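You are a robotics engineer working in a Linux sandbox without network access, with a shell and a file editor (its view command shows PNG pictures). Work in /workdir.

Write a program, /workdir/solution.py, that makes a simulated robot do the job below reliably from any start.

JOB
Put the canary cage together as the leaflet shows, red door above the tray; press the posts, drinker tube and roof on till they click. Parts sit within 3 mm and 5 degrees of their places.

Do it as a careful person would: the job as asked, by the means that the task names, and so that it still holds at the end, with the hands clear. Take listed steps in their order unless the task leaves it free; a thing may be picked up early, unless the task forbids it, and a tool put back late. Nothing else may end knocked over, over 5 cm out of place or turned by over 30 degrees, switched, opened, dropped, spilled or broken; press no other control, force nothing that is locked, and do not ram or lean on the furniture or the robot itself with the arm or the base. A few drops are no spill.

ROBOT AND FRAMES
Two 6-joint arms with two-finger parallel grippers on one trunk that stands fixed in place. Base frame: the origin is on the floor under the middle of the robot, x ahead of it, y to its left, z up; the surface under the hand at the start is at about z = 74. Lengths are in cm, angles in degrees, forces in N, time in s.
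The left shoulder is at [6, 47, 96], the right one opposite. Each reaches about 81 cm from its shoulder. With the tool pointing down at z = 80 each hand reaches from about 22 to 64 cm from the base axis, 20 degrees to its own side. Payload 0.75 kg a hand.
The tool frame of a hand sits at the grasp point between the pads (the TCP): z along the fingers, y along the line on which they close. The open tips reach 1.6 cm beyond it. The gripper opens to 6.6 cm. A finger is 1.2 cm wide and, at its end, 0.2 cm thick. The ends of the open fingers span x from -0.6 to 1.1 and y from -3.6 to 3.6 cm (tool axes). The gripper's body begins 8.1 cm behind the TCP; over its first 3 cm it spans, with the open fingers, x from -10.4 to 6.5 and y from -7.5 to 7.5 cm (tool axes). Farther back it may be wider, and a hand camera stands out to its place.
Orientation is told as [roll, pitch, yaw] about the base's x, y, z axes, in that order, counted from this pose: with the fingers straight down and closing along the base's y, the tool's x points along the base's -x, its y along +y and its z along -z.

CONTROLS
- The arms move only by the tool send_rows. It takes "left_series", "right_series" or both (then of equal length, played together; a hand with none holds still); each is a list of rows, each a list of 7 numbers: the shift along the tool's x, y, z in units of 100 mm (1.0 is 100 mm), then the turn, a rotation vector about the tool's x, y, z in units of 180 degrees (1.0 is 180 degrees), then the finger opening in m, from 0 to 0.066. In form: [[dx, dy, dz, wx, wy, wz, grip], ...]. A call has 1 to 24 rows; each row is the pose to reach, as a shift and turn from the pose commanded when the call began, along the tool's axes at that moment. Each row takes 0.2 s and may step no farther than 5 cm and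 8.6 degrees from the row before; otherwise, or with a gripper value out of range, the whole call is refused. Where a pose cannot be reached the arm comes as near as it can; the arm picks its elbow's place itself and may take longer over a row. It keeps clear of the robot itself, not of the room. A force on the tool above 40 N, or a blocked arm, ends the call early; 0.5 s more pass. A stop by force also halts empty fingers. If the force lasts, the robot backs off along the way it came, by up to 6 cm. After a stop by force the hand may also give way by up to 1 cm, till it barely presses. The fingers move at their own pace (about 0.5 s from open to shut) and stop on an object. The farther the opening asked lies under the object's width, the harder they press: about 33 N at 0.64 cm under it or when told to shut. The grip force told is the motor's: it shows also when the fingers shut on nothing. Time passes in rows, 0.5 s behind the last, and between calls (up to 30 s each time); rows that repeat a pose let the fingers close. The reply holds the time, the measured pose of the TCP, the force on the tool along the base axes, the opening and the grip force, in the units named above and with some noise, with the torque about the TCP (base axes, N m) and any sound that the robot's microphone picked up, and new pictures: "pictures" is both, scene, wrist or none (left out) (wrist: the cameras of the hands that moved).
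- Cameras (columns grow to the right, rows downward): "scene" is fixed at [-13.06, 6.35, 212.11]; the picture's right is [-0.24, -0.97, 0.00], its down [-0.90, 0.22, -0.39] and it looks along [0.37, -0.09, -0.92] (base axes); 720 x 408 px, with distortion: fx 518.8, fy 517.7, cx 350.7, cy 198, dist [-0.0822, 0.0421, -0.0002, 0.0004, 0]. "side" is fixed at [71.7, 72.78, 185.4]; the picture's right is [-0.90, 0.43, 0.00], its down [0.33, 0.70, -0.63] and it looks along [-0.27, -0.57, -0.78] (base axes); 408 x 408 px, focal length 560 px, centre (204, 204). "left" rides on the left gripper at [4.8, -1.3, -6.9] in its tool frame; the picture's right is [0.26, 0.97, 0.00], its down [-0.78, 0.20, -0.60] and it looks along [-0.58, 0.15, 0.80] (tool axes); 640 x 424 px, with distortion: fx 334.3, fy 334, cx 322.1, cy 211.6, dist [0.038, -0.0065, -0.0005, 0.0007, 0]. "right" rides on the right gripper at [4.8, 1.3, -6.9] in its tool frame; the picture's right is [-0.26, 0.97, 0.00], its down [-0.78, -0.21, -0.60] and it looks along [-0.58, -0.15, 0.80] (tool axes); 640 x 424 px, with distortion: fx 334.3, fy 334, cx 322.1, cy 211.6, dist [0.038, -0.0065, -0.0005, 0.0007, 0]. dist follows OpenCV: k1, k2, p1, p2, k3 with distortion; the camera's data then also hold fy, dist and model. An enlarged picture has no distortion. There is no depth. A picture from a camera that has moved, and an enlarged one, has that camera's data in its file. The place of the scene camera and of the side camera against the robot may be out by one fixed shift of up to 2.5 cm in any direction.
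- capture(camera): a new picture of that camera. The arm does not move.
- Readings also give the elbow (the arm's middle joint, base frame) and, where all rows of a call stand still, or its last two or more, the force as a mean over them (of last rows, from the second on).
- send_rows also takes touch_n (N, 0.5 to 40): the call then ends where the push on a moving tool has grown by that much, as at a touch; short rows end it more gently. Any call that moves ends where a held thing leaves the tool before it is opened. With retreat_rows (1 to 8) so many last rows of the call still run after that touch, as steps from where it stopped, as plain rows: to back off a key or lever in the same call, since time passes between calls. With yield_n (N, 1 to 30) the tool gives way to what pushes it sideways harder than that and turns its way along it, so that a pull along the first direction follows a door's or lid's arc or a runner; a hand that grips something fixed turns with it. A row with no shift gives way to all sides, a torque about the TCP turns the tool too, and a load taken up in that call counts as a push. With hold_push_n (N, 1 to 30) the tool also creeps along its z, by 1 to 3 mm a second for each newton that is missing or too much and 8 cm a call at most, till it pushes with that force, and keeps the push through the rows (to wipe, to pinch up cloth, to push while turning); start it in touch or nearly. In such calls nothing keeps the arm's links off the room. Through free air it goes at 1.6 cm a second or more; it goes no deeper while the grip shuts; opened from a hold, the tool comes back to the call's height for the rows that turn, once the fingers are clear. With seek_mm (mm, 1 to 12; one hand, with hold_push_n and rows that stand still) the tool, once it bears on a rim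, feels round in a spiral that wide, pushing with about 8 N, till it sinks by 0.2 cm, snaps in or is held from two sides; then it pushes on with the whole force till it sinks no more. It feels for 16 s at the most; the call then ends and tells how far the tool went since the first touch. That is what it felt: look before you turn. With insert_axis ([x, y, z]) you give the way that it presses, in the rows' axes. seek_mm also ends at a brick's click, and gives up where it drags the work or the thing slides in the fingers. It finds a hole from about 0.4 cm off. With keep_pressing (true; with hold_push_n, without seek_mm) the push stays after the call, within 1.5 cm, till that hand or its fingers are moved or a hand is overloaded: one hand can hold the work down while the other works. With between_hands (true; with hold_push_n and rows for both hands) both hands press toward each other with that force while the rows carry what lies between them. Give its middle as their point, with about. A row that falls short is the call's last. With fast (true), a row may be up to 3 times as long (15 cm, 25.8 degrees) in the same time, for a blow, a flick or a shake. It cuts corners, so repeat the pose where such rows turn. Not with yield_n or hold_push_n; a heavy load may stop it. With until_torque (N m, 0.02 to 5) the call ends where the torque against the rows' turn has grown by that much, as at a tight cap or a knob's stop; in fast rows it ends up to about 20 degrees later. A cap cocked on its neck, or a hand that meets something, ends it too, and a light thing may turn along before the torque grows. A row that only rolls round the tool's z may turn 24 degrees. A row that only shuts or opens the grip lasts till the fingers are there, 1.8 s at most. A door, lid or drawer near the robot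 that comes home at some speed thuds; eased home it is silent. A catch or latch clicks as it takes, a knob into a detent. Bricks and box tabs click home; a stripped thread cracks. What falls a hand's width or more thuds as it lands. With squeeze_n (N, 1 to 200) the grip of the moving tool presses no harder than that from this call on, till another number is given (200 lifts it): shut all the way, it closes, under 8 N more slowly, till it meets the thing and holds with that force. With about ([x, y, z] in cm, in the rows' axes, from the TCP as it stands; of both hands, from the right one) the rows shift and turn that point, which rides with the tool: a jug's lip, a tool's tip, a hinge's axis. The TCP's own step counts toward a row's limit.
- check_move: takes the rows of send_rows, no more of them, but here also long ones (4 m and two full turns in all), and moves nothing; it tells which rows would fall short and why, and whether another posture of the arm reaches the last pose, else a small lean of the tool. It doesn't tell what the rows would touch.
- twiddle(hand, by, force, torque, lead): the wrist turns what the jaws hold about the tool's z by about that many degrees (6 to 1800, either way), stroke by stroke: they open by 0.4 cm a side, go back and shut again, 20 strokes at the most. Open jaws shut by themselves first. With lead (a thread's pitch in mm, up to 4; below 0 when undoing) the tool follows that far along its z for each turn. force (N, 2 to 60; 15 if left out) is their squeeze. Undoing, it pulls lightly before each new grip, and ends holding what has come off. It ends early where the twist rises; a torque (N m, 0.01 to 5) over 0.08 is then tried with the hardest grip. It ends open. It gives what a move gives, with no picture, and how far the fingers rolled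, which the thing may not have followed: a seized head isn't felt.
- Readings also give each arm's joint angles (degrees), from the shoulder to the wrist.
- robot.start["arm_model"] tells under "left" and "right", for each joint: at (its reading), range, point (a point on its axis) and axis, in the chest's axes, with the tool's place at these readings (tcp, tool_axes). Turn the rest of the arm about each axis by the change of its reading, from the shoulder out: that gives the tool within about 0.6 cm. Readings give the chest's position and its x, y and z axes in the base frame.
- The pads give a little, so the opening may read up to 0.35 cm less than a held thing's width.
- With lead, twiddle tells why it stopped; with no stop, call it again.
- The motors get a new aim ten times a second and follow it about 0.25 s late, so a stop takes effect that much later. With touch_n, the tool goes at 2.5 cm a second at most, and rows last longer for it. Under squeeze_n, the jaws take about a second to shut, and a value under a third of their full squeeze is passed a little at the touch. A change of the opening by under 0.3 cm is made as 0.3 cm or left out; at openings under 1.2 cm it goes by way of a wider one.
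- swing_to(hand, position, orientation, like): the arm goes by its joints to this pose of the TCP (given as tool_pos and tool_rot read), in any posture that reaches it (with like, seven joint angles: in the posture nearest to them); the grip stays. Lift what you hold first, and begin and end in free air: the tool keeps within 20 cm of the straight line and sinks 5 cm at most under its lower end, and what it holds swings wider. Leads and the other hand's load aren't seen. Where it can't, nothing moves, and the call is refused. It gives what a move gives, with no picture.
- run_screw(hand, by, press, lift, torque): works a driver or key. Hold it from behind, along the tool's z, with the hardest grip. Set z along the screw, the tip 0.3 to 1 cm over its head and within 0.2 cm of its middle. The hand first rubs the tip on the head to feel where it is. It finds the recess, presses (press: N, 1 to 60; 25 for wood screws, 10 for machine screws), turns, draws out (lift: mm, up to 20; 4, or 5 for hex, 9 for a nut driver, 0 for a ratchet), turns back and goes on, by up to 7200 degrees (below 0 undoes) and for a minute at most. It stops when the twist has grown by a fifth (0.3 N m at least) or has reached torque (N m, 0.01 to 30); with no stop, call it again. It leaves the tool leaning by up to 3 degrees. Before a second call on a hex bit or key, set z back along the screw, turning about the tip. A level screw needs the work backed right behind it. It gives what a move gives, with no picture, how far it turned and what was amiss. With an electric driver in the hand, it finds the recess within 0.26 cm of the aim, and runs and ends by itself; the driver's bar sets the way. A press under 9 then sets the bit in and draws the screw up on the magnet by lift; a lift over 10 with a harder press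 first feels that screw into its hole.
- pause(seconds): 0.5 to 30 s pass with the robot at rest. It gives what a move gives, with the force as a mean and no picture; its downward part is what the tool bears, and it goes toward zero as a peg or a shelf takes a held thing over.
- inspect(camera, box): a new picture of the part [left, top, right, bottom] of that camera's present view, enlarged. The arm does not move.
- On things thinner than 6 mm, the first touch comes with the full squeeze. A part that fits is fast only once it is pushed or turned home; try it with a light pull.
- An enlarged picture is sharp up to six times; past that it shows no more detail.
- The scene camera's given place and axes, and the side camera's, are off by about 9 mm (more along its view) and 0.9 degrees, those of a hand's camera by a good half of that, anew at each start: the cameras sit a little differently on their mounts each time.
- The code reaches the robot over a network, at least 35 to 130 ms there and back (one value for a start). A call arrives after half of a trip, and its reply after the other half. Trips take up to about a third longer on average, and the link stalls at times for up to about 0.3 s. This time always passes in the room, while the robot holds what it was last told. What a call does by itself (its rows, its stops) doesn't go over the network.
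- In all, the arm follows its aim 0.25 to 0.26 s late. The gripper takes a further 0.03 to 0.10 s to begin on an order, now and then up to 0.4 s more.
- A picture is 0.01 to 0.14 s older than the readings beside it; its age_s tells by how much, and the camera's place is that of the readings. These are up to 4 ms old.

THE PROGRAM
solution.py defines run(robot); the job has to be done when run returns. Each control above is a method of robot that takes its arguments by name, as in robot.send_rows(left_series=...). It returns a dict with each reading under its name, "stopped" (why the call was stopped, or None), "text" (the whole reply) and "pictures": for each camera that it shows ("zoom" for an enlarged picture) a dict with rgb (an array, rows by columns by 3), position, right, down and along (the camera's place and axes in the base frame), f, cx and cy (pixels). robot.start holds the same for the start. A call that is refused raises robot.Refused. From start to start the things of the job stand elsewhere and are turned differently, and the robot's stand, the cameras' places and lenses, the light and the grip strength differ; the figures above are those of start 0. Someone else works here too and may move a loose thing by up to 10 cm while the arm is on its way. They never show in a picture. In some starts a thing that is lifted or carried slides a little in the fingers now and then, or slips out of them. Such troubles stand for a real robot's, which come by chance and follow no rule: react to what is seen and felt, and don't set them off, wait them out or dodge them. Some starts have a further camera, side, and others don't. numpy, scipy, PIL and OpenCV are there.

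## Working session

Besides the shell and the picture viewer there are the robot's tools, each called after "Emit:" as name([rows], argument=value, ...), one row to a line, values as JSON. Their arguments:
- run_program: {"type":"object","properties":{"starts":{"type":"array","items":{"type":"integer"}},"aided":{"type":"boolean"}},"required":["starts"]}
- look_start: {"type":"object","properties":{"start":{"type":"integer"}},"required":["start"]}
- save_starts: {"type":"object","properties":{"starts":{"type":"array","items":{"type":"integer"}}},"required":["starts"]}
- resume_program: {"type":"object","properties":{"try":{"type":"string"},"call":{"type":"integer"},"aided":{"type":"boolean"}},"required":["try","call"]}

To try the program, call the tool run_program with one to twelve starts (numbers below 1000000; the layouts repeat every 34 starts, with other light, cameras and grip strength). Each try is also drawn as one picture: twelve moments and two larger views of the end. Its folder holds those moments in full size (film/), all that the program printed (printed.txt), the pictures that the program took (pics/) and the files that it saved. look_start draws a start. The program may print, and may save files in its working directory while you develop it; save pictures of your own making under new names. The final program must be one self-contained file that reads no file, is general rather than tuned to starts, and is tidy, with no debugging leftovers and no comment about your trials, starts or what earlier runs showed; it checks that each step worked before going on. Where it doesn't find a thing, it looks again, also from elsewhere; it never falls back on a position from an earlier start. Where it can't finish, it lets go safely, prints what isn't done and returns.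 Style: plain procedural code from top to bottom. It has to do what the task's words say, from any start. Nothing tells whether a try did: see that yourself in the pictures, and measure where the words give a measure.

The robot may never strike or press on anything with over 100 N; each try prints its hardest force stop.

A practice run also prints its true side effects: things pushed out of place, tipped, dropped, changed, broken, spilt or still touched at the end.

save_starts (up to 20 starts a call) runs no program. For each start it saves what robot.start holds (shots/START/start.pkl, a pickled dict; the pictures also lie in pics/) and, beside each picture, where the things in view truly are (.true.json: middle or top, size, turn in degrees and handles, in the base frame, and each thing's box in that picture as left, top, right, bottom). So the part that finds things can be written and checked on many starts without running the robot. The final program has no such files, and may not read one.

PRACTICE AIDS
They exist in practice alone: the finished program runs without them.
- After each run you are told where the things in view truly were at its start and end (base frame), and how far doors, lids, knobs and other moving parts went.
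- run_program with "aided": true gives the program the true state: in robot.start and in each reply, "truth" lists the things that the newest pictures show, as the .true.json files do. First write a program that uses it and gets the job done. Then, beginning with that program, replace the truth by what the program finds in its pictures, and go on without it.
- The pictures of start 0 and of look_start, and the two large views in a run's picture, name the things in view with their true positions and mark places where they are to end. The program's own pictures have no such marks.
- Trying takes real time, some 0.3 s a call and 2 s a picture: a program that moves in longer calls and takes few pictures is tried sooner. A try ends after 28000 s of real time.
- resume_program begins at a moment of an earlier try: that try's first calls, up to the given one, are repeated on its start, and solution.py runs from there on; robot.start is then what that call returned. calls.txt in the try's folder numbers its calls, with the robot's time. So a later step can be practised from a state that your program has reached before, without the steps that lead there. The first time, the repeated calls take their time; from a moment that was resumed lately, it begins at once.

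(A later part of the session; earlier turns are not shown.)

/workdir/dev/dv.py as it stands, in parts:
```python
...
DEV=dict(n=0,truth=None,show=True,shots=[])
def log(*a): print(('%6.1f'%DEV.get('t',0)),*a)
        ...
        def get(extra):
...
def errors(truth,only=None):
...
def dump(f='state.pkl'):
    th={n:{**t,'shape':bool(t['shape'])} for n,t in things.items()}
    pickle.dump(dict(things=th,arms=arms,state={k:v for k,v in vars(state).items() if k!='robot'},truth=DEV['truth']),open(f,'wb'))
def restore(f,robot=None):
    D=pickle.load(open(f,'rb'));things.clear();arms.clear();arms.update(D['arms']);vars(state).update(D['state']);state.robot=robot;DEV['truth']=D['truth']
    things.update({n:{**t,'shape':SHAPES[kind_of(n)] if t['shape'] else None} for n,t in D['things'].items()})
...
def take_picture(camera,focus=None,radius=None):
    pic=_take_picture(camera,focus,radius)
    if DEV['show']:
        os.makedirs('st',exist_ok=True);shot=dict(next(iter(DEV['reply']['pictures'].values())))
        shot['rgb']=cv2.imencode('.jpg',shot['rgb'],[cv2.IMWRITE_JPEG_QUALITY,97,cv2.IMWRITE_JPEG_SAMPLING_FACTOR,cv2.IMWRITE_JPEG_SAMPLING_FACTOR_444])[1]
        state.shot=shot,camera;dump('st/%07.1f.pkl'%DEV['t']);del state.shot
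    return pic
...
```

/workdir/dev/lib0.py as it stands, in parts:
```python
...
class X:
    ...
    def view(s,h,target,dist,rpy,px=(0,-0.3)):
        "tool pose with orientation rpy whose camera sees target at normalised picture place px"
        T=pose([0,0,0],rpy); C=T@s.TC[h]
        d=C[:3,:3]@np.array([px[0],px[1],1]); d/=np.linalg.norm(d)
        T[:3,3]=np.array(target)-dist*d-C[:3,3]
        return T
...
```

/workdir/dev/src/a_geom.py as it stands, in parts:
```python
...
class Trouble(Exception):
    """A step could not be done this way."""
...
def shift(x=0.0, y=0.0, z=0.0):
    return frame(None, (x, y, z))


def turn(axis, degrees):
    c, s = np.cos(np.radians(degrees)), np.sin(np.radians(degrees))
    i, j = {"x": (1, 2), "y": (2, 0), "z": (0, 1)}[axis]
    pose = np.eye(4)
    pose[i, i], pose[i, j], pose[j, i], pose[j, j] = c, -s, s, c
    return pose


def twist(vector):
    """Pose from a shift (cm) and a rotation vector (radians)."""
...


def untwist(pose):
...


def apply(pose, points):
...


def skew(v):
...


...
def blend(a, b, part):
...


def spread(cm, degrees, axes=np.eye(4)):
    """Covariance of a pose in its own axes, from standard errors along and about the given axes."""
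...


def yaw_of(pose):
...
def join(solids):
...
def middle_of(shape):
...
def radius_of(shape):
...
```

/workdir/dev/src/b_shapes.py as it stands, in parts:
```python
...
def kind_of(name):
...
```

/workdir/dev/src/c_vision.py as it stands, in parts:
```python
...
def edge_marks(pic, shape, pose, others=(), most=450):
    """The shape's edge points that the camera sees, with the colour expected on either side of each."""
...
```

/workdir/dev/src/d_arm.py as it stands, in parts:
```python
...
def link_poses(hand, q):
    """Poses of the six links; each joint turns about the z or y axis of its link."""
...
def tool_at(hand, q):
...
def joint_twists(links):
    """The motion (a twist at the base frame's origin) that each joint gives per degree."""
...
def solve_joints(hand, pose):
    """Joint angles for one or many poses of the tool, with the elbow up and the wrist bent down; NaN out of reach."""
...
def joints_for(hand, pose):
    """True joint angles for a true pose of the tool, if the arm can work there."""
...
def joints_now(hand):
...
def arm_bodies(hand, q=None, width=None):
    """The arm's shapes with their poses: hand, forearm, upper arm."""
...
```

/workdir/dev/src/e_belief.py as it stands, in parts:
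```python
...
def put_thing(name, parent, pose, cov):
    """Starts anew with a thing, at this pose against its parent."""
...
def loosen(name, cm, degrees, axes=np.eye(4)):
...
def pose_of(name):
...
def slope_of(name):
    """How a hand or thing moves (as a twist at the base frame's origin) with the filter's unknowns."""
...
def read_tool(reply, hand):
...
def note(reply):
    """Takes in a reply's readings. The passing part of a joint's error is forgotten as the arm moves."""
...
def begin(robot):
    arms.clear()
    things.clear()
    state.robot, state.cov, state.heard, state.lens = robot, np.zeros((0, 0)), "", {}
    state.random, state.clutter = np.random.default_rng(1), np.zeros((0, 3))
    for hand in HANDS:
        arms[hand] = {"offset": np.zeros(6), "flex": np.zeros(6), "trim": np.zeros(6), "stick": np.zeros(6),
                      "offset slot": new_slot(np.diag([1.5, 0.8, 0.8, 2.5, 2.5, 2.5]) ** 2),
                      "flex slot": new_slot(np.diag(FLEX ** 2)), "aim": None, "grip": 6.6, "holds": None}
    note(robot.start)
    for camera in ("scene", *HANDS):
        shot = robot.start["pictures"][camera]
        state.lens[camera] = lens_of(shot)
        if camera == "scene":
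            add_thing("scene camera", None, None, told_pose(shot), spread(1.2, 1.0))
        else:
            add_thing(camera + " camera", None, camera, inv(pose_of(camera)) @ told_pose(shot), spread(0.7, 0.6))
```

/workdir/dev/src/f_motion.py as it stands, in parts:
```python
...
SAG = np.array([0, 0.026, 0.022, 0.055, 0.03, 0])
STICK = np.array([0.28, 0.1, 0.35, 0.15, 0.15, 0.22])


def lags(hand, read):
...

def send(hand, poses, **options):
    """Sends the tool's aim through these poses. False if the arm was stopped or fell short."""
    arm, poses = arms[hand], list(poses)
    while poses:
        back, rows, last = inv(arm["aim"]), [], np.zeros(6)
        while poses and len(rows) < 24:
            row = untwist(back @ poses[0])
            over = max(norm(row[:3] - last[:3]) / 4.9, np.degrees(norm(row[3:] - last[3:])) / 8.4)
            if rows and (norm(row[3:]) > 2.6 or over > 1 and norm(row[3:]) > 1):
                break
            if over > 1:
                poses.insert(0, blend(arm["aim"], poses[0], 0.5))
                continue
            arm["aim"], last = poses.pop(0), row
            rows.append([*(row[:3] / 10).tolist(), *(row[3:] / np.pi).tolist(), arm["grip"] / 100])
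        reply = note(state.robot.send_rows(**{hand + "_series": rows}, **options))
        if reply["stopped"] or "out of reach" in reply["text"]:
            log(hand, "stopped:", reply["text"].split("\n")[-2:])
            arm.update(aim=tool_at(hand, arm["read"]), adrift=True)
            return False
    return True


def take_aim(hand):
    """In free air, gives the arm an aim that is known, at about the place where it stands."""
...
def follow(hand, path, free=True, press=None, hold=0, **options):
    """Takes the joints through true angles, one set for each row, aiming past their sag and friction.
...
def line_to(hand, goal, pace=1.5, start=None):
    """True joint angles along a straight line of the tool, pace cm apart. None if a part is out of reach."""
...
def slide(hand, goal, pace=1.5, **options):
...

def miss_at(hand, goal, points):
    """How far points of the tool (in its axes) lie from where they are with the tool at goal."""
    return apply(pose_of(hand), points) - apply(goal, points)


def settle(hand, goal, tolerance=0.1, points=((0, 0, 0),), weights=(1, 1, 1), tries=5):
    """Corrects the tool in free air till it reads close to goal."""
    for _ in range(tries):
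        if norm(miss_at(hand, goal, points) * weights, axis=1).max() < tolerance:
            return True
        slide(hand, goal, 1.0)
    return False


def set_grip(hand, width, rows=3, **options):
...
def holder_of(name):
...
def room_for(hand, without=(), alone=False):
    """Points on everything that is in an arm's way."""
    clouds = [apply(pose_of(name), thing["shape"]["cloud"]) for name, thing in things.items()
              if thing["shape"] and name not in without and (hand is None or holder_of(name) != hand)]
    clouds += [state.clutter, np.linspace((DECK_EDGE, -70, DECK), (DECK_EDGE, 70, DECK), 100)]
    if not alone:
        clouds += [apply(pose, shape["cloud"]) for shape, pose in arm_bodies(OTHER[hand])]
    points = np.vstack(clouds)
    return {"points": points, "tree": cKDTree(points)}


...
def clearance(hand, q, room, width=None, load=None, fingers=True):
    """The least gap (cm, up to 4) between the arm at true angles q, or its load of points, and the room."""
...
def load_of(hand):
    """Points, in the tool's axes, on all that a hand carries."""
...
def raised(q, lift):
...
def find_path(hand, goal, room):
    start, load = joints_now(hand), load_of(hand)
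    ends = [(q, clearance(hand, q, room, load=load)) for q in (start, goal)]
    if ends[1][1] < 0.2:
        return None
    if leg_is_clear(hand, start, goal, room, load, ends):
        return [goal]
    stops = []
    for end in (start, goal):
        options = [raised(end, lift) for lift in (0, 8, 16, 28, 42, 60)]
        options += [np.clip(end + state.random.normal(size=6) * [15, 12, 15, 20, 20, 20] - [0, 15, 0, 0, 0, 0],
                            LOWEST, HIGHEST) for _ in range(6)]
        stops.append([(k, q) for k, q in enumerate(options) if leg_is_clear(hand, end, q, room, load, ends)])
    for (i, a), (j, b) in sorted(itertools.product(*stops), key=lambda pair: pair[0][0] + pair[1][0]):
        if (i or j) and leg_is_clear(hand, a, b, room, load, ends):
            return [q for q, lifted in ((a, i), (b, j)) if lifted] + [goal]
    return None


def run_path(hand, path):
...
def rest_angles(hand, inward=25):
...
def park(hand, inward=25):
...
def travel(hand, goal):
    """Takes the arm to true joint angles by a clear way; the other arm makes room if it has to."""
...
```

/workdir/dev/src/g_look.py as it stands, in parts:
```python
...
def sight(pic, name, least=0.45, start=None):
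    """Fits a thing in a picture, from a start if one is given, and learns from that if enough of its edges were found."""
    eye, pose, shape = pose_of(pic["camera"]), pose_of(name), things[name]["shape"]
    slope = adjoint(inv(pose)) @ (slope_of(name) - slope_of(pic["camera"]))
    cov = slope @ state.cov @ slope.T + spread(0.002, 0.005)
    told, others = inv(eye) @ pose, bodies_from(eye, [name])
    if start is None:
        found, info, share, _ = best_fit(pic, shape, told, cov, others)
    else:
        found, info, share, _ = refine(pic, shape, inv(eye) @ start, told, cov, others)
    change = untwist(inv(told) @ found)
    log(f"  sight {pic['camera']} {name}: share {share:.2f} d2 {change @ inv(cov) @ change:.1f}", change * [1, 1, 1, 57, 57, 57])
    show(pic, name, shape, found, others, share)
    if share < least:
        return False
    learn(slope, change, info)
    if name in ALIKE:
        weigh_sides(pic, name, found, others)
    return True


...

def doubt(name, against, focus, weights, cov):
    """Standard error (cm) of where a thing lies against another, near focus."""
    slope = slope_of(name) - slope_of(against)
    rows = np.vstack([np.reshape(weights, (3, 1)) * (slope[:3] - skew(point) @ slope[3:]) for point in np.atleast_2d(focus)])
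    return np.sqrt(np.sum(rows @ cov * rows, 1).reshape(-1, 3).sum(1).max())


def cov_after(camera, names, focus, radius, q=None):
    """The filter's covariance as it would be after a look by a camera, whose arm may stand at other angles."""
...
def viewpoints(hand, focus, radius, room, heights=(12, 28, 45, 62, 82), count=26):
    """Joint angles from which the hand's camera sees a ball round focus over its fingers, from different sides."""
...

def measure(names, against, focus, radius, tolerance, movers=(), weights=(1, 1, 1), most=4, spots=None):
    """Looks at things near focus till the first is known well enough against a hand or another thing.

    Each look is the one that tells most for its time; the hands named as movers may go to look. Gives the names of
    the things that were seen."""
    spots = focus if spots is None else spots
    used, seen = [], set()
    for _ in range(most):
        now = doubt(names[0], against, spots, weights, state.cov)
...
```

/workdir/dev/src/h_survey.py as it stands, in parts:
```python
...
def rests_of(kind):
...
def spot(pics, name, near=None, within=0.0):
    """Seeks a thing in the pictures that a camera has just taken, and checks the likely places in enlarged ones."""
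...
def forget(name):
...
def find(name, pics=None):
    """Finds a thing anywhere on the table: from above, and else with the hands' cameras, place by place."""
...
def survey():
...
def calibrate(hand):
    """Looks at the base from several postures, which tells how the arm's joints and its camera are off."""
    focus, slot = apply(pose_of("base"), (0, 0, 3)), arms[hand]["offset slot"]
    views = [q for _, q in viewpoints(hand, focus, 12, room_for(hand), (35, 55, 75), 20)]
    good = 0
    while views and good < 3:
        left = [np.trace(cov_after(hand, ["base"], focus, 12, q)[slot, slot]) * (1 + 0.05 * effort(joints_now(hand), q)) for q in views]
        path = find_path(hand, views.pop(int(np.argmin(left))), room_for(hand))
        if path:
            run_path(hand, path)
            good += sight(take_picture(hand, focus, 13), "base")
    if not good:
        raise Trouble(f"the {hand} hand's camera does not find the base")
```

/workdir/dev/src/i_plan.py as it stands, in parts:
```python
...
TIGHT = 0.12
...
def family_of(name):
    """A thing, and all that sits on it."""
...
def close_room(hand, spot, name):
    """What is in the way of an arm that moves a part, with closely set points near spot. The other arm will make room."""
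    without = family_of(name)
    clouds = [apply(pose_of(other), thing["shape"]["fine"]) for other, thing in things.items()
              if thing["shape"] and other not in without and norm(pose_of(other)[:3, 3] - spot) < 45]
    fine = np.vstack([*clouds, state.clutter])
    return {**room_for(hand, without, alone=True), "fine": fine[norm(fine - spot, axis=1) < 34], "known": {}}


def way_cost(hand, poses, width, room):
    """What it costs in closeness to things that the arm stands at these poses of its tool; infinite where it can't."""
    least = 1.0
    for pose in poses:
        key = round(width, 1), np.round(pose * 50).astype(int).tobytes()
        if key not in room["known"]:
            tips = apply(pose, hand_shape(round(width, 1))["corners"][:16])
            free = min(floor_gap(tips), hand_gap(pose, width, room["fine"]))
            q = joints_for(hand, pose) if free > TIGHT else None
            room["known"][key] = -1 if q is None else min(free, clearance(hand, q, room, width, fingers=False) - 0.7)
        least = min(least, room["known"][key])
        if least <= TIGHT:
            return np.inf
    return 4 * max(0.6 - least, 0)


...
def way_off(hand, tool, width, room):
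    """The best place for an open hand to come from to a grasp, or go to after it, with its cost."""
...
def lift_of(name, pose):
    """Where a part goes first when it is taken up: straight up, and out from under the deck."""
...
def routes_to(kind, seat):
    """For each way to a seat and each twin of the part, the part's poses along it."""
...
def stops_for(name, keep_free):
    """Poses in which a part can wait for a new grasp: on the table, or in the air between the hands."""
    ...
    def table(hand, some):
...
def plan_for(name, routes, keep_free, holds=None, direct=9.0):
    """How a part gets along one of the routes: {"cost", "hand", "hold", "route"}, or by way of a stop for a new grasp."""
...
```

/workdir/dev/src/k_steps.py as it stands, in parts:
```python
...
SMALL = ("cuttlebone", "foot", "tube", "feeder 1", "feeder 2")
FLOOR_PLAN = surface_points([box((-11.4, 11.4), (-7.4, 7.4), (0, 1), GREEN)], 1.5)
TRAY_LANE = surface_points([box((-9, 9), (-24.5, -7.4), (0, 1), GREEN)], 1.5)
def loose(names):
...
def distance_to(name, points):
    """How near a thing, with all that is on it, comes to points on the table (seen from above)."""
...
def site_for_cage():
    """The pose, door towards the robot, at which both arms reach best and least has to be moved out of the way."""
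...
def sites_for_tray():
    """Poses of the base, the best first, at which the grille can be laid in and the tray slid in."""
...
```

View /workdir/start0/pics/000_scene.png

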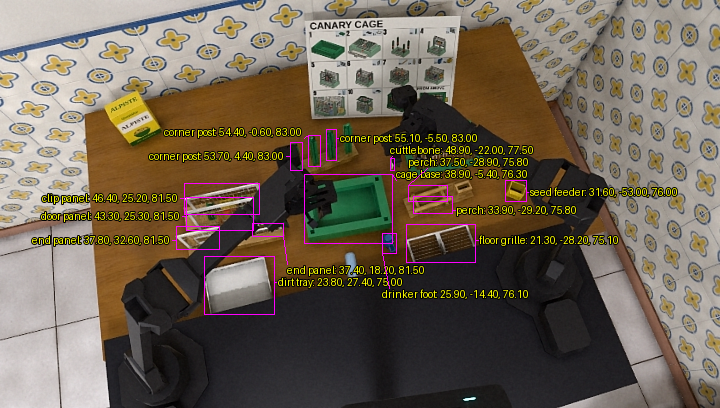

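```bash
cd /workdir/dev; python - <<'E'
import re
def sub(f,a,b,n=1):
    s=open(f).read(); assert a in s,(f,a); open(f,'w').write(s.replace(a,b) if n==0 else s.replace(a,b,n))
f='src/f_motion.py'
sub(f,'''STICK = np.array([0.28, 0.1, 0.35, 0.15, 0.15, 0.22])
''','''STICK = np.array([0.28, 0.1, 0.35, 0.15, 0.15, 0.22])
GAINS = np.array([43, 265, 227, 78, 37, 10.4])
''')
sub(f,'''def send(hand''','''def give_for(hand, force, point):
    """How far past their angles the joints are aimed (degrees) so that the hand pushes with a force (N) at a point."""
    twists = np.degrees(joint_twists(link_poses(hand, joints_now(hand))))
    return np.degrees(force @ (twists[:3] - skew(point) @ twists[3:]) / 100 / GAINS)


def send(hand''')
sub(f,'''def miss_at(hand, goal, points):
    """How far points of the tool (in its axes) lie from where they are with the tool at goal."""
    return apply(pose_of(hand), points) - apply(goal, points)


def settle(hand, goal, tolerance=0.1, points=((0, 0, 0),), weights=(1, 1, 1), tries=5):
    """Corrects the tool in free air till it reads close to goal."""
    for _ in range(tries):
        if norm(miss_at(hand, goal, points) * weights, axis=1).max() < tolerance:
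            return True
        slide(hand, goal, 1.0)
    return False
''','''def settle(hand, goal, tolerance, points=((0, 0, 0),), axes=np.eye(3), tries=5):
    """Corrects the tool in free air till its points read close to where they lie at goal, along some axes."""
    for k in range(tries):
        miss = norm((apply(pose_of(hand), points) - apply(goal, points)) @ axes.T, axis=1).max()
        log("   settle", hand, "%.3f" % miss)
        if miss < tolerance * (1 + 0.15 * k):
            return
        slide(hand, goal, 1.0)
''')
sub(f,'''        clouds += [apply(pose, shape["cloud"]) for shape, pose in arm_bodies(OTHER[hand])]
''','''        clouds += [apply(pose, shape["cloud"]) for shape, pose in arm_bodies(OTHER[hand])] + arms[OTHER[hand]]["needs"]
''')
sub(f,'''        options = [raised(end, lift) for lift in (0, 8, 16, 28, 42, 60)]
''','''        tool = tool_at(hand, end)
        outs = [joints_for(hand, out) for cm in (5, 10) for out in (shift(z=cm) @ tool, tool @ shift(z=-cm))]
        options = [end] + [q for q in outs if q is not None] + [raised(end, lift) for lift in (8, 16, 28, 42, 60)]
''')
s=open(f).read()
s+='''

def reserve(hand, poses):
    """Keeps the other arm out of the room that an arm and its load need at these poses of the tool."""
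    other, load = OTHER[hand], load_of(hand)
    needs = [apply(pose, shape["cloud"]) for q in solve_joints(hand, np.array(poses)) if not np.isnan(q).any()
             for shape, pose in arm_bodies(hand, q)] + [apply(pose, load) for pose in poses if load is not None]
    if needs and arms[other]["holds"] is None and clearance(other, joints_now(other), {"points": np.vstack(needs)}) < 2.5:
        park(other)
    arms[hand]["needs"] = needs
'''
open(f,'w').write(s)
sub('src/e_belief.py','"grip": 6.6, "holds": None}','"grip": 6.6, "holds": None, "needs": []}')
f='src/g_look.py'
sub(f,'''def doubt(name, against, focus, weights, cov):
    """Standard error (cm) of where a thing lies against another, near focus."""
    slope = slope_of(name) - slope_of(against)
    rows = np.vstack([np.reshape(weights, (3, 1)) * (slope[:3] - skew(point) @ slope[3:]) for point in np.atleast_2d(focus)])
    return np.sqrt(np.sum(rows @ cov * rows, 1).reshape(-1, 3).sum(1).max())
''','''def doubt(name, against, spots, axes, cov):
    """Standard error (cm), along some axes, of where a thing lies against another, at the worst of some spots."""
    slope = slope_of(name) - slope_of(against)
    rows = np.array([axes @ (slope[:3] - skew(point) @ slope[3:]) for point in spots])
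    return np.sqrt(np.sum(rows @ cov * rows, (1, 2)).max())
''')
s=open(f).read()
s=s[:s.index('def measure(')]+'''def measure(names, against, spots, radius, tolerance, movers=(), axes=np.eye(3), most=4):
    """Looks at things round some spots till the first is known well enough against a hand or another thing.

    Each look is the one that tells most for its time; the hands named as movers may go to look. Gives, for each
    thing, what the looks found: True where it was seen, False where it should have shown and didn't."""
    focus, used, seen = np.mean(spots, 0), [], {name: [] for name in names}
    for _ in range(most):
        now = doubt(names[0], against, spots, axes, state.cov)
        if now < tolerance:
            break
        options = [(0, camera, None) for camera in ("scene", *HANDS)]
        for hand in movers:
            options += [(1 + cost, hand, q) for cost, q in viewpoints(hand, focus, radius, room_for(hand))]
        rated = []
        for cost, camera, q in options:
            place = (pose_of(camera + " camera") if q is None else tool_at(camera, q) @ things[camera + " camera"]["pose"])[:3, 3]
            if all(camera != before or norm(place - there) > 8 for before, there in used):
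                after = doubt(names[0], against, spots, axes, cov_after(camera, names, focus, radius, q))
                gain = np.log(now / max(after, 0.8 * tolerance))
                rated.append((gain / (4 + cost), gain, len(rated), camera, q, place))
        for _, gain, _, camera, q, place in sorted(rated, reverse=True)[:4]:
            path = [] if q is None else find_path(camera, q, room_for(camera))
            if path is not None:
                break
        else:
            break
        if gain < 0.04:
            break
        if path:
            run_path(camera, path)
        used.append((camera, place))
        pic = take_picture(camera, focus, radius)
        for name in names[::-1]:
            seen[name].append(sight(pic, name))
    log("measure", names[0], "doubt %.3f" % doubt(names[0], against, spots, axes, state.cov), seen)
    return seen
'''
open(f,'w').write(s)
sub(f,'''    """Fits a thing in a picture, from a start if one is given, and learns from that if enough of its edges were found."""''',
'''    """Fits a thing in a picture, from a start if one is given, and learns from that if enough of its edges were found.

    Gives whether they were, or None if too little of the thing is in view."""''')
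sub(f,'''    if start is None:
        found, info, share, _ = best_fit''','''    if start is None and len(edge_marks(pic, shape, told, others)["own"]) < 20:
        return None
    if start is None:
        found, info, share, _ = best_fit''')
sub('src/h_survey.py','good += sight(take_picture(hand, focus, 13), "base")','good += bool(sight(take_picture(hand, focus, 13), "base"))')
f='src/i_plan.py'
sub(f,'''"fine": fine[norm(fine - spot, axis=1) < 34], "known": {}}''','''"fine": fine[norm(fine - spot, axis=1) < 34], "known": {},
            "tight": -0.1 if holder_of(name) == hand else TIGHT}''')
sub(f,'if free > TIGHT else None','if free > room["tight"] else None')
sub(f,'if least <= TIGHT:','if least <= room["tight"]:')
E
cat > src/j_hands.py <<'E'


# ---------------------------------------------------------------- taking up, passing on and putting down

def centre_of(name):
    return apply(pose_of(name), middle_of(SHAPES[kind_of(name)]))


def size_of(name):
    return radius_of(SHAPES[kind_of(name)]) + 1.5


def glance(camera, name):
    return sight(take_picture(camera, centre_of(name), size_of(name)), name)


def go_to(hand, pose):
    q = joints_for(hand, pose)
    if q is None:
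        raise Trouble(f"a place is out of the {hand} arm's reach")
    travel(hand, q)


def find_again(name, hand):
    """Seeks a thing that isn't where it was: from where the hand stands, and else all over the table."""
    while things[name]["parent"] in things and name in RACKED.get(things[name]["parent"], ()):
        name = things[name]["parent"]
    near = pose_of(name)[:3, 3]
    forget(name)
    if not spot([take_picture(hand)], name, near, 13):
        find(name)


def approach(hand, name, grasp, width):
    """Brings the open hand before a part and makes sure of where that is. False if the plan no longer fits."""
    pose, room = pose_of(name), close_room(hand, centre_of(name), name)
    opening = next((w for w in (width + 2.2, width + 1.7) if w < 6.6 and way_cost(hand, [pose @ grasp], w, room) < 1), width + 1.2)
    off = inv(pose) @ way_off(hand, pose @ grasp, opening, room)[1]
    far = blend(grasp, off, 1.8)
    reserve(hand, pose @ np.array([far, grasp]))
    arms[hand]["grip"] = min(opening, 6.6)
    go_to(hand, pose @ (far if way_cost(hand, [pose @ far], opening, room) < 1 else off))
    seen = glance(hand, name)
    if not seen:
        loosen(name, 0.5, 3)
    spots = [(pose_of(name) @ grasp)[:3, 3]]
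    axes = np.diag([0.7, 1, 0.7]) @ (pose_of(name) @ grasp)[:3, :3].T
    slide(hand, pose_of(name) @ off)
    movers = [OTHER[hand]] if arms[OTHER[hand]]["holds"] is None else []
    seen = any(measure([name], hand, spots, size_of(name), 0.16, movers, axes, 3)[name]) or seen
    if not seen and holder_of(name) is None:
        find_again(name, hand)
    elif not seen:
        raise Trouble(f"the {kind_of(name)} is not seen in the hand")
    room = close_room(hand, centre_of(name), name)
    return gap(pose, pose_of(name))[0] < 1.5 and gap(pose, pose_of(name))[1] < 12 and seen \
        and way_cost(hand, [pose_of(name) @ grasp], width + 1.0, {**room, "tight": 0}) < np.inf, off


def grip(hand, name, grasp, width):
    """Shuts the fingers on a part; their pads centre it and turn it to their faces."""
    off = untwist(inv(pose_of(hand)) @ pose_of(name) @ grasp)
    set_grip(hand, width - 0.9, 2)
    log("grip", hand, name, "width %.2f of %.2f" % (arms[hand]["width"], width), "off", off * [1, 1, 1, 57, 57, 57])
    if not width - 0.55 < arms[hand]["width"] < width + 0.4:
        set_grip(hand, width + 1.2)
        return False
    cov = spread((0.15, 0.06, 0.15), (0.7, 2, 0.7), grasp) + spread(0, (0, 0, 4 * (name in ("foot", "cuttlebone"))))
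    put_thing(name, hand, twist(off * [1, 0, 1, 0, 1, 0]) @ inv(grasp), cov)
    arms[hand].update(holds=name, span=width)
    return True


def let_go(hand, name):
    """Opens the fingers and draws the hand back from a part."""
    arm, room = arms[hand], {**close_room(hand, pose_of(hand)[:3, 3], name), "tight": -0.3}
    opening = next((w for w in (arm["span"] + 1.6, arm["span"] + 1.1) if way_cost(hand, [pose_of(hand)], w, room) < 1), arm["span"] + 0.7)
    set_grip(hand, opening, 2)
    arm["holds"] = None
    slide(hand, way_off(hand, pose_of(hand), opening, room)[1], 1.2, free=False)
    arm["needs"] = []


def pick(hand, name, grasp, width):
    """Takes a part from where it is. False if it has to be planned anew."""
    ready, off = approach(hand, name, grasp, width)
    if not ready:
        return False
    settle(hand, pose_of(name) @ off, 0.25)
    slide(hand, pose_of(name) @ grasp, 1.2)
    settle(hand, pose_of(name) @ grasp, 0.15, tries=2)
    giver, lifted = things[name]["parent"], lift_of(name, pose_of(name)) @ grasp
    if not grip(hand, name, grasp, width):
        slide(hand, pose_of(name) @ off)
        loosen(name, 0.6, 8)
        return False
    if giver in HANDS:
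        let_go(giver, name)
    else:
        if giver in things:
            loosen(giver, (0.1, 0.1, 0), (0, 0, 0.4))
        slide(hand, lifted, 1.0, free=False)
    arms[hand]["needs"] = []
    glance(hand, name)
    return True


def put_down(hand, name, pose):
    """Sets the held part on the table."""
    back = inv(things[name]["pose"])
    reserve(hand, [lift_of(name, pose) @ back, pose @ back])
    go_to(hand, lift_of(name, pose) @ back)
    slide(hand, shift(z=0.6) @ pose @ back)
    slide(hand, shift(z=-0.25) @ pose @ back, 0.3, free=False)
    rest = max(rests_of(kind_of(name)), key=lambda rest: rest[2, :3] @ pose[2, :3])
    put_thing(name, None, shift(*(pose_of(name) - pose)[:2, 3]) @ pose, spread((0.4, 0.4, 0.04), (0.15, 0.15, 3), inv(rest)))
    let_go(hand, name)
    glance(hand, name)


def fetch(name, routes, keep_free, against="base"):
    """Gets a part into a hand so that it can go along one of the routes. Gives the hand and that route."""
    stops = 0
    for _ in range(9):
        plan = plan_for(name, pose_of(against) @ routes, keep_free, direct=9.0 + 8 * stops + 3 * (holder_of(name) is not None))
        log("plan", name, {k: np.round(v[:3, 3], 1) if k == "stop" else round(float(v[0]), 1) if "hold" in k else v for k, v in plan.items()})
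        if plan["cost"] == np.inf:
            raise Trouble(f"the arms can't bring the {kind_of(name)} to its place")
        hand = plan["hand"]
        if holder_of(name) != hand:
            pick(hand, name, *plan["hold"][1:])
        elif "stop" not in plan:
            return hand, routes[plan["route"]]
        elif plan["stop"][2, 3] < TABLE + 10:
            put_down(hand, name, plan["stop"])
            stops += 1
        else:
            park(OTHER[hand])
            go_to(hand, plan["stop"] @ plan["hold"][1])
            stops += pick(OTHER[hand], name, *plan["new hold"][1:])
    raise Trouble(f"the {kind_of(name)} could not be taken up")
E
cat >> dv.py <<'E'
def checkpoint(tag):
    os.makedirs('cp',exist_ok=True);r=DEV['reply'];state.key=np.r_[r['t'],np.degrees(0),arms['left']['read'],arms['right']['read']]
    dump('cp/%07.1f_%s.pkl'%(r['t'],tag.replace(' ','')));log('== checkpoint',tag,'cpu %.0f'%time.process_time())
def resume(robot):
    t=robot.start['t'];F=[f for f in glob.glob('/workdir/runs/*/cp/*.pkl') if abs(float(os.path.basename(f).split('_')[0])-t)<1.5]
    def d(f):
        k=pickle.load(open(f,'rb'))['state']['key'];return abs(k[0]-t)+sum(np.abs(k[2+6*i:8+6*i]-solve_joints(h,read_tool(robot.start,h))).max() for i,h in enumerate(HANDS))
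    f=min(F,key=d);restore(f,robot);log('resumed',f,d(f));note(robot.start)
E
cat > cp.py <<'E'
"cp.py run: checkpoints with their call numbers"
import sys,glob,os,re
for d in sorted(glob.glob(f'/workdir/runs/{sys.argv[1]}*')):
    C=[(int(m[1]),float(m[2])) for l in open(d+'/calls.txt') if (m:=re.match(r'\s*(\d+)\D.*?t\s*=?\s*([\d.]+)',l))]
    out=[]
    for f in sorted(glob.glob(d+'/cp/*.pkl')):
        t,tag=os.path.basename(f)[:-4].split('_');c=min(C,key=lambda c:abs(c[1]-float(t)));out.append(f'{tag}:{c[0]}')
    print(os.path.basename(d),' '.join(out))
E
head -5 /workdir/runs/015_start3/calls.txt
```

```text
1 0.8 s swing_to
2 4.0 s send_rows
3 4.8 s swing_to
4 7.4 s send_rows
5 10.4 s send_rows
```

```bash
cd /workdir/dev; git init -q . 2>/dev/null; git mv src/k_steps.py src/k_sites.py 2>/dev/null || mv src/k_steps.py src/k_sites.py
cat >> src/k_sites.py <<'E'


def make_room(points, wide, keep_free):
    """Sets aside the small parts that stand near some points."""
    for name in loose(SMALL):
        if distance_to(name, points) < wide:
            stops = stops_for(name, keep_free)
            far = norm(stops[:, :3, 3] - pose_of(name)[:3, 3], axis=1)
            routes = np.array([[lift_of(name, stop), stop] for stop in stops[np.argsort(far)[:250]]])
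            hand, route = fetch(name, routes, keep_free, None)
            put_down(hand, name, route[-1])


def move_base(site, keep_free):
    if gap(site, pose_of("base"))[0] > 1.5 or gap(site, pose_of("base"))[1] > 6:
        hand, _ = fetch("base", routes_to("base", site), keep_free, None)
        put_down(hand, "base", site)
E
cat > src/l_seat.py <<'E'


# ---------------------------------------------------------------- seating a part
# A job names a part, its hand and its seat; a step is a pose of the part against that seat.

# The points of a part that have to meet their place, how much each axis of the seat matters, and how closely (cm).
FITS = {"grille": ([(x, y, 0) for x in (-8.9, 8.9) for y in (-5.1, 5.1)], (1, 1, 0.5), 0.13),
        "tray": ([(-8.3, 7.4, 0.7), (8.3, 7.4, 0.7)], (0.8, 0.3, 1), 0.1), "post": ([(0, 0, -1.7)], (1, 1, 0.4), 0.06),
        "clip panel": ([(-9.5, 0, 0), (9.5, 0, 0)], (1, 1, 0.3), 0.1), "door panel": ([(-9.5, 0, 0), (9.5, 0, 0)], (1, 1, 0.3), 0.1),
        "end panel": ([(-5.5, 0, 0), (5.5, 0, 0)], (1, 1, 0.3), 0.1), "perch": ([(0, -5.6, 0), (0, 5.6, 0)], (0.6, 1, 0.4), 0.1),
        "cuttlebone": ([(0, 0, -3.5)], (0.6, 1, 0.4), 0.1), "foot": ([(0, 2.1, 1.6), (0, 3.8, 3)], (1, 1, 0.6), 0.08),
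        "feeder": ([(-1.6, 1.7, 3), (1.6, 1.7, 3)], (1, 1, 0.5), 0.09), "tube": ([(0, 0, 0)], (1, 1, 0.4), 0.06),
        "roof": ([(x, y, 0) for x in (-10, 10) for y in (-6, 6)], (1, 1, 0.4), 0.08)}


def tool_for(job, step):
    return pose_of("base") @ job.seat @ step @ job.twin @ inv(things[job.name]["pose"])


def step_of(job):
    return inv(pose_of("base") @ job.seat) @ pose_of(job.name) @ inv(job.twin)


def lead(job, step, pace=1.0, free=False):
    """Takes the part to a step. Gives how far from it the part's tips stay, along the seat's axes."""
    if not slide(job.hand, tool_for(job, step), pace, free=free):
        raise Trouble(f"the {job.kind} was stopped")
    tips = FITS[job.kind][0]
    miss = (apply(step_of(job), tips) - apply(step, tips)).mean(0)
    log("  lead", step[:3, 3], "miss", miss, "force", arms[job.hand]["force"], "width", arms[job.hand]["width"])
    return miss


def guides_at(spots):
    """The parts of the cage that are near some spots."""
    return [name for name in family_of("base")[1:]
            if cKDTree(apply(pose_of(name), things[name]["shape"]["cloud"])).query(spots)[0].min() < 3.5] + ["base"]


def line_up(job, step):
    """Sees how the held part lies against the cage, and brings it closely to a step."""
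    tips, weights, tolerance = FITS[job.kind]
    axes = np.diag(weights) @ (pose_of("base") @ job.seat)[:3, :3].T
    spots = apply(pose_of(job.name) @ inv(job.twin), tips)
    guides = guides_at(apply(pose_of("base") @ job.seat @ step, tips))
    radius = norm(spots - spots.mean(0), axis=1).max() * 0.7 + 5
    seen = measure([job.name, *guides], "base", spots, radius, tolerance, [OTHER[job.hand]], axes, 5)
    if False in seen[job.name] and True not in seen[job.name]:
        raise Trouble(f"the {job.kind} is not seen in the hand")
    lead(job, step, free=True)
    settle(job.hand, tool_for(job, step), 1.2 * tolerance, apply(things[job.name]["pose"] @ inv(job.twin), tips), axes)


def press_home(job):
    """Presses the part straight down, harder each time, till it clicks."""
    state.heard = ""
    for force in (10, 18, 26, 33):
        path = line_to(job.hand, tool_for(job, shift()), 0.4)
        give = give_for(job.hand, np.array([0, 0, -force]), (pose_of("base") @ job.seat)[:3, 3])
        done = follow(job.hand, path + path[-1:] * 2, False, give, 2)
        log("  press", force, step_of(job)[:3, 3], "force", arms[job.hand]["force"], "click" in state.heard, DEV["reply"]["text"].split("\n")[-1][:150])
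        if "click" in state.heard or not done:
            break
    follow(job.hand, [joints_now(job.hand)] * 2, False)
    return "click" in state.heard


def enter(job, above, inside):
    """Lines the part up over an opening and lowers it in; where it meets the rim, it goes up and looks again."""
    for _ in range(4):
        line_up(job, above)
        if lead(job, inside, 0.3)[2] < 0.45:
            return
        lead(job, shift(z=0.5) @ above)
        loosen(job.name, 0.15, 1.5)
        loosen("base", (0.15, 0.15, 0), (0, 0, 0.6))
    raise Trouble(f"the {job.kind} does not go in")


def lay_grille(job):
    """One corner goes in first and into the base's corner, which guides the edges as the grille is levelled."""
    def cornered(inset, z, roll, pitch):
        return shift(8.9 - inset, 5.1 - inset, z) @ turn("y", pitch) @ turn("x", -roll) @ shift(-8.9, -5.1)

    lead(job, cornered(0.35, 3.4, 7, 5), free=True)
    line_up(job, cornered(0.35, 2.6, 7, 5))
    for step in (cornered(0.35, 1.35, 7, 5), cornered(-0.2, 1.35, 7, 5), cornered(-0.17, 1.3, 0, 5), cornered(-0.13, 1.1, 0, 0)):
        lead(job, step, 0.3)
    lead(job, shift(0.05, 0.05, -0.1), 0.4)


def slide_tray(job):
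    lead(job, shift(0, -13.6, 0.9), free=True)
    line_up(job, shift(0, -13.1, 0.17))
    lead(job, shift(0, -11, 0.15), 0.4)
    lead(job, shift(0, 0.3, -0.05), 0.8)


def set_post(job):
    enter(job, shift(z=2.1), shift(z=0.8))
    return press_home(job)


def slide_panel(job):
    enter(job, shift(z=15.6), shift(z=12.8))
    lead(job, shift(z=-0.2), 1.0)


def lower_into_cage(job):
    line_up(job, job.way[0])
    for step in job.way[1:-2]:
        lead(job, step, 1.0, free=True)
    line_up(job, job.way[-2])
    lead(job, job.way[-1], 0.4)


def hang(job):
    line_up(job, job.way[0])
    lead(job, job.way[1], 0.4)
    lead(job, shift(z=-0.1), 0.3)


def press_tube(job):
    enter(job, shift(z=1.2), shift(z=0.3))
    return press_home(job)


def press_roof(job):
    enter(job, shift(z=1.5), shift(z=0.4))
    return press_home(job)


SEATING = {"grille": lay_grille, "tray": slide_tray, "post": set_post, "clip panel": slide_panel, "door panel": slide_panel,
           "end panel": slide_panel, "perch": lower_into_cage, "cuttlebone": lower_into_cage, "foot": hang, "feeder": hang,
           "tube": press_tube, "roof": press_roof}


def is_seated(job):
    """Looks whether a part that has been let go sits in its place."""
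    shape = SHAPES[job.kind]
    spots = apply(pose_of(job.name), [shape["corners"].min(0), shape["corners"].max(0)])
    seen = measure([job.name, *guides_at(spots)], "base", spots, size_of(job.name) + 1, 0.14, HANDS)
    step = step_of(job)
    off = norm(apply(step, middle_of(shape)) - middle_of(shape)), gap(step, np.eye(4))[1]
    log("seated?", job.name, seen[job.name], untwist(step) * [1, 1, 1, 57, 57, 57])
    return True in seen[job.name] and off[0] < 0.27 and off[1] < 4.5


def fit(name, seat, keep_free):
    kind = kind_of(name)
    hand, route = fetch(name, routes_to(kind, seat), keep_free)
    twin = inv(seat @ WAYS[kind][0][-1]) @ route[-1]
    job = SimpleNamespace(name=name, kind=kind, hand=hand, seat=seat, twin=twin, way=inv(seat) @ route @ inv(twin))
    checkpoint("held " + name)
    reserve(hand, [tool_for(job, step) for step in job.way])
    go_to(hand, tool_for(job, job.way[0]))
    loosen("base", (0.05, 0.05, 0), (0, 0, 0.2))
    sight(take_picture(hand), "base")
    SEATING[kind](job)
    loosen("base", (0.15, 0.15, 0), (0, 0, 0.6))
    put_thing(name, "base", seat @ twin, spread(0.25, 2, shift(*middle_of(SHAPES[kind]))))
    let_go(hand, name)
    if not is_seated(job):
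        raise Trouble(f"the {kind} is not in its place")
    put_thing(name, "base", things[name]["pose"], spread(0.04, 0.2))
E
cat > src/m_run.py <<'E'


# ---------------------------------------------------------------- the job

def get_ready():
    for hand in HANDS:
        take_aim(hand)
        run_path(hand, [raised(joints_now(hand), 15), rest_angles(hand)])
    missing = survey()
    for hand in HANDS:
        calibrate(hand)
        park(hand)
    for name in missing:
        find(name)
    state.site = site_for_cage()
    state.keep_free = apply(state.site, FLOOR_PLAN)


def stand_for_tray():
    sites = sites_for_tray()
    if not sites:
        raise Trouble("there is no room to slide the tray in")
    log("tray site", sites[0][:3, 3], yaw_of(sites[0]), "cage site", state.site[:3, 3], yaw_of(state.site))
    needed = apply(sites[0], np.vstack([FLOOR_PLAN, TRAY_LANE]))
    state.keep_free = np.vstack([needed, apply(state.site, FLOOR_PLAN)])
    make_room(needed, 3, state.keep_free)
    move_base(sites[0], state.keep_free)


def stand_for_cage():
    state.site = site_for_cage()
    state.keep_free = apply(state.site, FLOOR_PLAN)
    make_room(state.keep_free, 7, np.vstack([state.keep_free, apply(pose_of("base"), FLOOR_PLAN)]))
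    move_base(state.site, state.keep_free)


def fit_next(kind):
    """Fits one more part of a kind: the seat that is hardest to reach comes first, with the part that suits it best."""
    names = [name for name in things if kind_of(name) == kind and things[name]["parent"] != "base"]
    taken = [things[name]["pose"][:3, 3] for name in things if kind_of(name) == kind and things[name]["parent"] == "base"]
    seats = [seat for seat in SEATS[kind] if all(norm(seat[:3, 3] - place) > 3 for place in taken)]
    names = [name for name in names if holder_of(name)] or names
    seat = max(seats, key=lambda seat: (pose_of("base") @ seat)[0, 3])
    if len(names) > 1:
        routes = pose_of("base") @ routes_to(kind, seat)
        names.sort(key=lambda name: plan_for(name, routes, state.keep_free, direct=np.inf)["cost"])
    fit(names[0], seat, state.keep_free)


STEPS = ["ready", "tray site", "grille", "tray", "cage site", *["post"] * 4, "clip panel", "door panel", "end panel", "end panel",
         "perch", "perch", "cuttlebone", "foot", "feeder", "feeder", "tube", "roof"]


def do_step(step):
    {"ready": get_ready, "tray site": stand_for_tray, "cage site": stand_for_cage}.get(step, lambda: fit_next(step))()
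E
cat >> dv.py <<'E'
def dev_run(robot,until=99):
    import traceback
    sys.stdout=open('out.txt','w',buffering=1)
    if robot.start['t']>0.01: resume(robot)
    else: begin(robot);state.done=0
    try:
        while state.done<min(until,len(STEPS)):
            log('STEP',state.done,STEPS[state.done]);do_step(STEPS[state.done]);state.done+=1;checkpoint('s%d'%state.done)
            if DEV['truth']: log('errors',errors(DEV['truth']))
    except Exception:
        traceback.print_exc(file=sys.stdout);dump('fail.pkl')
    sys.stdout=sys.__stdout__;print('done',state.done)
E
cat > /workdir/solution.py <<'E'
import sys
sys.path.insert(0, '/workdir/dev')
from dv import *
def run(robot):
    dev_run(robot, 1)
E
cat > cp.py <<'E'
"cp.py run: checkpoints with their call numbers"
import sys,glob,os,re
for d in sorted(glob.glob(f'/workdir/runs/{sys.argv[1]}*')):
    C=[(int(m[1]),float(m[2])) for l in open(d+'/calls.txt') if (m:=re.match(r'(\d+) ([\d.]+) s',l))]
    out=[]
    for f in sorted(glob.glob(d+'/cp/*.pkl')):
        t,tag=os.path.basename(f)[:-4].split('_');c=min(C,key=lambda c:abs(c[1]-float(t)));out.append(f'{tag}:{c[0]}')
    print(os.path.basename(d),' '.join(out))
E
python -c "import dv"; cat > .gitignore <<'E'
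*
!*/
!src/*.py
!/*.py
E
git add -A >/dev/null; git -c user.name=x -c user.email=x@x commit -qm a
```

```text
bash: git: command not found
bash: git: command not found
```

Emit:
run_program(starts=[0,1,2,3], aided=true)

```text
start 0: the program ran to its end; ended at 80 s after 35 calls; force stops 0; side effects: none; picture: runs/017_start0/film.png
truly, at the start (base frame, cm): cage base middle [38.9, -5.4, 76.3], turned 86.0 degrees; dirt tray middle [23.8, 27.4, 75.0], turned -90.0 degrees; floor grille middle [21.3, -28.2, 75.1], turned -90.0 degrees; door panel middle [43.3, 25.3, 81.5], turned -91.0 degrees; clip panel middle [46.4, 25.2, 81.5], turned 89.0 degrees; end panel middle [37.8, 32.6, 81.5], turned -91.0 degrees; end panel middle [37.4, 18.2, 81.5], turned -91.0 degrees; perch middle [33.9, -29.2, 75.8], turned 5.0 degrees; perch middle [37.5, -28.9, 75.8], turned 5.0 degrees; cuttlebone middle [48.9, -22.0, 77.5], turned -25.0 degrees; seed feeder middle [40.3, -56.2, 76.0], turned -137.0 degrees; seed feeder middle [31.6, -53.0, 76.0], turned 52.0 degrees; drinker foot middle [25.9, -14.4, 76.1], turned 95.0 degrees; corner post middle [53.7, 4.4, 83.0], turned -82.0 degrees; corner post middle [54.4, -0.6, 83.0], turned -82.0 degrees; corner post middle [55.1, -5.5, 83.0], turned -82.0 degrees
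truly, at the end (base frame, cm): cage base middle [38.9, -5.4, 76.3], turned 86.0 degrees; dirt tray middle [23.8, 27.4, 75.0], turned -90.0 degrees; floor grille middle [21.3, -28.2, 75.1], turned -90.0 degrees; door panel middle [43.3, 25.3, 81.5], turned -91.0 degrees; clip panel middle [46.4, 25.2, 81.5], turned 89.0 degrees; end panel middle [37.8, 32.6, 81.5], turned -91.0 degrees; end panel middle [37.4, 18.2, 81.5], turned -91.0 degrees; perch middle [33.9, -29.2, 75.8], turned 5.0 degrees; perch middle [37.5, -28.9, 75.8], turned 5.0 degrees; cuttlebone middle [48.9, -22.0, 77.5], turned -25.0 degrees; seed feeder middle [40.3, -56.2, 76.0], turned -137.0 degrees; seed feeder middle [31.6, -53.0, 76.0], turned 52.0 degrees; drinker foot middle [25.9, -14.4, 76.1], turned 95.0 degrees; corner post middle [53.7, 4.4, 83.0], turned -82.0 degrees; corner post middle [54.4, -0.6, 83.0], turned -82.0 degrees; corner post middle [55.1, -5.5, 83.0], turned -82.0 degrees
done 1

start 1: the program ran to its end; ended at 89 s after 38 calls; force stops 0; side effects: none; picture: runs/017_start1/film.png
truly, at the start (base frame, cm): cage base middle [45.5, -13.0, 76.3], turned -94.0 degrees; dirt tray middle [34.9, 25.3, 75.0], turned -102.0 degrees; floor grille middle [29.3, -32.1, 75.1], turned -87.0 degrees; door panel middle [58.8, 19.4, 81.5], turned -107.0 degrees; clip panel middle [61.7, 18.5, 81.5], turned 73.0 degrees; end panel middle [55.4, 28.0, 81.5], turned -107.0 degrees; end panel middle [51.2, 14.2, 81.5], turned -107.0 degrees; perch middle [37.9, -34.0, 75.8], turned 0.0 degrees; perch middle [41.5, -34.0, 75.8], turned 0.0 degrees; cuttlebone middle [26.8, -54.9, 77.5], turned -144.0 degrees; seed feeder middle [25.0, -48.7, 76.0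], turned -63.0 degrees; seed feeder middle [41.8, -57.6, 76.0], turned 11.0 degrees; drinker foot middle [32.1, -10.7, 76.1], turned -178.0 degrees; corner post middle [60.0, -1.4, 83.0], turned -98.0 degrees; corner post middle [59.3, -6.4, 83.0], turned -98.0 degrees; corner post middle [58.6, -11.3, 83.0], turned -98.0 degrees
truly, at the end (base frame, cm): cage base middle [45.5, -13.0, 76.3], turned -94.0 degrees; dirt tray middle [34.9, 25.3, 75.0], turned -102.0 degrees; floor grille middle [29.3, -32.1, 75.1], turned -87.0 degrees; door panel middle [58.8, 19.4, 81.5], turned -107.0 degrees; clip panel middle [61.7, 18.5, 81.5], turned 73.0 degrees; end panel middle [55.4, 28.0, 81.5], turned -107.0 degrees; end panel middle [51.2, 14.2, 81.5], turned -107.0 degrees; perch middle [37.9, -34.0, 75.8], turned 0.0 degrees; perch middle [41.5, -34.0, 75.8], turned 0.0 degrees; cuttlebone middle [26.8, -54.9, 77.5], turned -144.0 degrees; seed feeder middle [25.0, -48.7, 76.0], turned -63.0 degrees; seed feeder middle [41.8, -57.6, 76.0], turned 11.0 degrees; drinker foot middle [32.1, -10.7, 76.1], turned -178.0 degrees; corner post middle [60.0, -1.4, 83.0], turned -98.0 degrees; corner post middle [59.3, -6.4, 83.0], turned -98.0 degrees; corner post middle [58.6, -11.3, 83.0], turned -98.0 degrees
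done 1

start 2: the program ran to its end; ended at 80 s after 35 calls; force stops 0; side effects: none; picture: runs/017_start2/film.png
truly, at the start (base frame, cm): cage base middle [43.9, -6.4, 76.3], turned 95.0 degrees; dirt tray middle [38.9, 21.3, 75.0], turned -98.0 degrees; floor grille middle [28.1, -40.6, 75.1], turned -88.0 degrees; door panel middle [61.9, 21.7, 81.5], turned -86.0 degrees; clip panel middle [65.0, 21.9, 81.5], turned 94.0 degrees; end panel middle [55.7, 28.5, 81.5], turned -86.0 degrees; end panel middle [56.7, 14.1, 81.5], turned -86.0 degrees; perch middle [37.9, -35.3, 75.8], turned 3.0 degrees; perch middle [41.5, -35.1, 75.8], turned 3.0 degrees; cuttlebone middle [40.7, -23.9, 77.5], turned 125.0 degrees; seed feeder middle [30.0, -55.0, 76.0], turned -19.0 degrees; seed feeder middle [45.4, -56.0, 76.0], turned -109.0 degrees; drinker foot middle [24.5, 1.9, 76.1], turned -27.0 degrees; corner post middle [57.4, -3.5, 83.0], turned -94.0 degrees; corner post middle [57.0, -8.5, 83.0], turned -94.0 degrees; corner post middle [56.6, -13.5, 83.0], turned -94.0 degrees
truly, at the end (base frame, cm): cage base middle [43.9, -6.4, 76.3], turned 95.0 degrees; dirt tray middle [38.9, 21.3, 75.0], turned -98.0 degrees; floor grille middle [28.1, -40.6, 75.1], turned -88.0 degrees; door panel middle [61.9, 21.7, 81.5], turned -86.0 degrees; clip panel middle [65.0, 21.9, 81.5], turned 94.0 degrees; end panel middle [55.7, 28.5, 81.5], turned -86.0 degrees; end panel middle [56.7, 14.1, 81.5], turned -86.0 degrees; perch middle [37.9, -35.3, 75.8], turned 3.0 degrees; perch middle [41.5, -35.1, 75.8], turned 3.0 degrees; cuttlebone middle [40.7, -23.9, 77.5], turned 125.0 degrees; seed feeder middle [30.0, -55.0, 76.0], turned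 -19.0 degrees; seed feeder middle [45.4, -56.0, 76.0], turned -109.0 degrees; drinker foot middle [24.5, 1.9, 76.1], turned -27.0 degrees; corner post middle [57.4, -3.5, 83.0], turned -94.0 degrees; corner post middle [57.0, -8.5, 83.0], turned -94.0 degrees; corner post middle [56.6, -13.5, 83.0], turned -94.0 degrees
done 1

start 3: the program ran to its end; ended at 80 s after 35 calls; force stops 0; side effects: none; picture: runs/017_start3/film.png
truly, at the start (base frame, cm): cage base middle [40.8, -7.1, 76.3], turned 83.0 degrees; dirt tray middle [25.0, 21.1, 75.0], turned -92.0 degrees; floor grille middle [22.9, -21.9, 75.1], turned -84.0 degrees; door panel middle [52.4, 24.6, 81.5], turned -66.0 degrees; clip panel middle [55.2, 25.9, 81.5], turned 114.0 degrees; end panel middle [44.2, 28.8, 81.5], turned -66.0 degrees; end panel middle [50.1, 15.7, 81.5], turned -66.0 degrees; perch middle [32.0, -31.8, 75.8], turned 2.0 degrees; perch middle [35.6, -31.7, 75.8], turned 2.0 degrees; cuttlebone middle [42.6, -51.2, 77.5], turned -85.0 degrees; seed feeder middle [24.4, -39.4, 76.0], turned 25.0 degrees; seed feeder middle [25.0, -56.2, 76.0], turned -96.0 degrees; drinker foot middle [24.3, -2.8, 76.1], turned -14.0 degrees; corner post middle [56.3, 1.1, 83.0], turned -96.0 degrees; corner post middle [55.8, -3.9, 83.0], turned -96.0 degrees; corner post middle [55.3, -8.9, 83.0], turned -96.0 degrees
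truly, at the end (base frame, cm): cage base middle [40.8, -7.1, 76.3], turned 83.0 degrees; dirt tray middle [25.0, 21.1, 75.0], turned -92.0 degrees; floor grille middle [22.9, -21.9, 75.1], turned -84.0 degrees; door panel middle [52.4, 24.6, 81.5], turned -66.0 degrees; clip panel middle [55.2, 25.9, 81.5], turned 114.0 degrees; end panel middle [44.2, 28.8, 81.5], turned -66.0 degrees; end panel middle [50.1, 15.7, 81.5], turned -66.0 degrees; perch middle [32.0, -31.8, 75.8], turned 2.0 degrees; perch middle [35.6, -31.7, 75.8], turned 2.0 degrees; cuttlebone middle [42.6, -51.2, 77.5], turned -85.0 degrees; seed feeder middle [24.4, -39.4, 76.0], turned 25.0 degrees; seed feeder middle [25.0, -56.2, 76.0], turned -96.0 degrees; drinker foot middle [24.3, -2.8, 76.1], turned -14.0 degrees; corner post middle [56.3, 1.1, 83.0], turned -96.0 degrees; corner post middle [55.8, -3.9, 83.0], turned -96.0 degrees; corner post middle [55.3, -8.9, 83.0], turned -96.0 degrees
done 1
```

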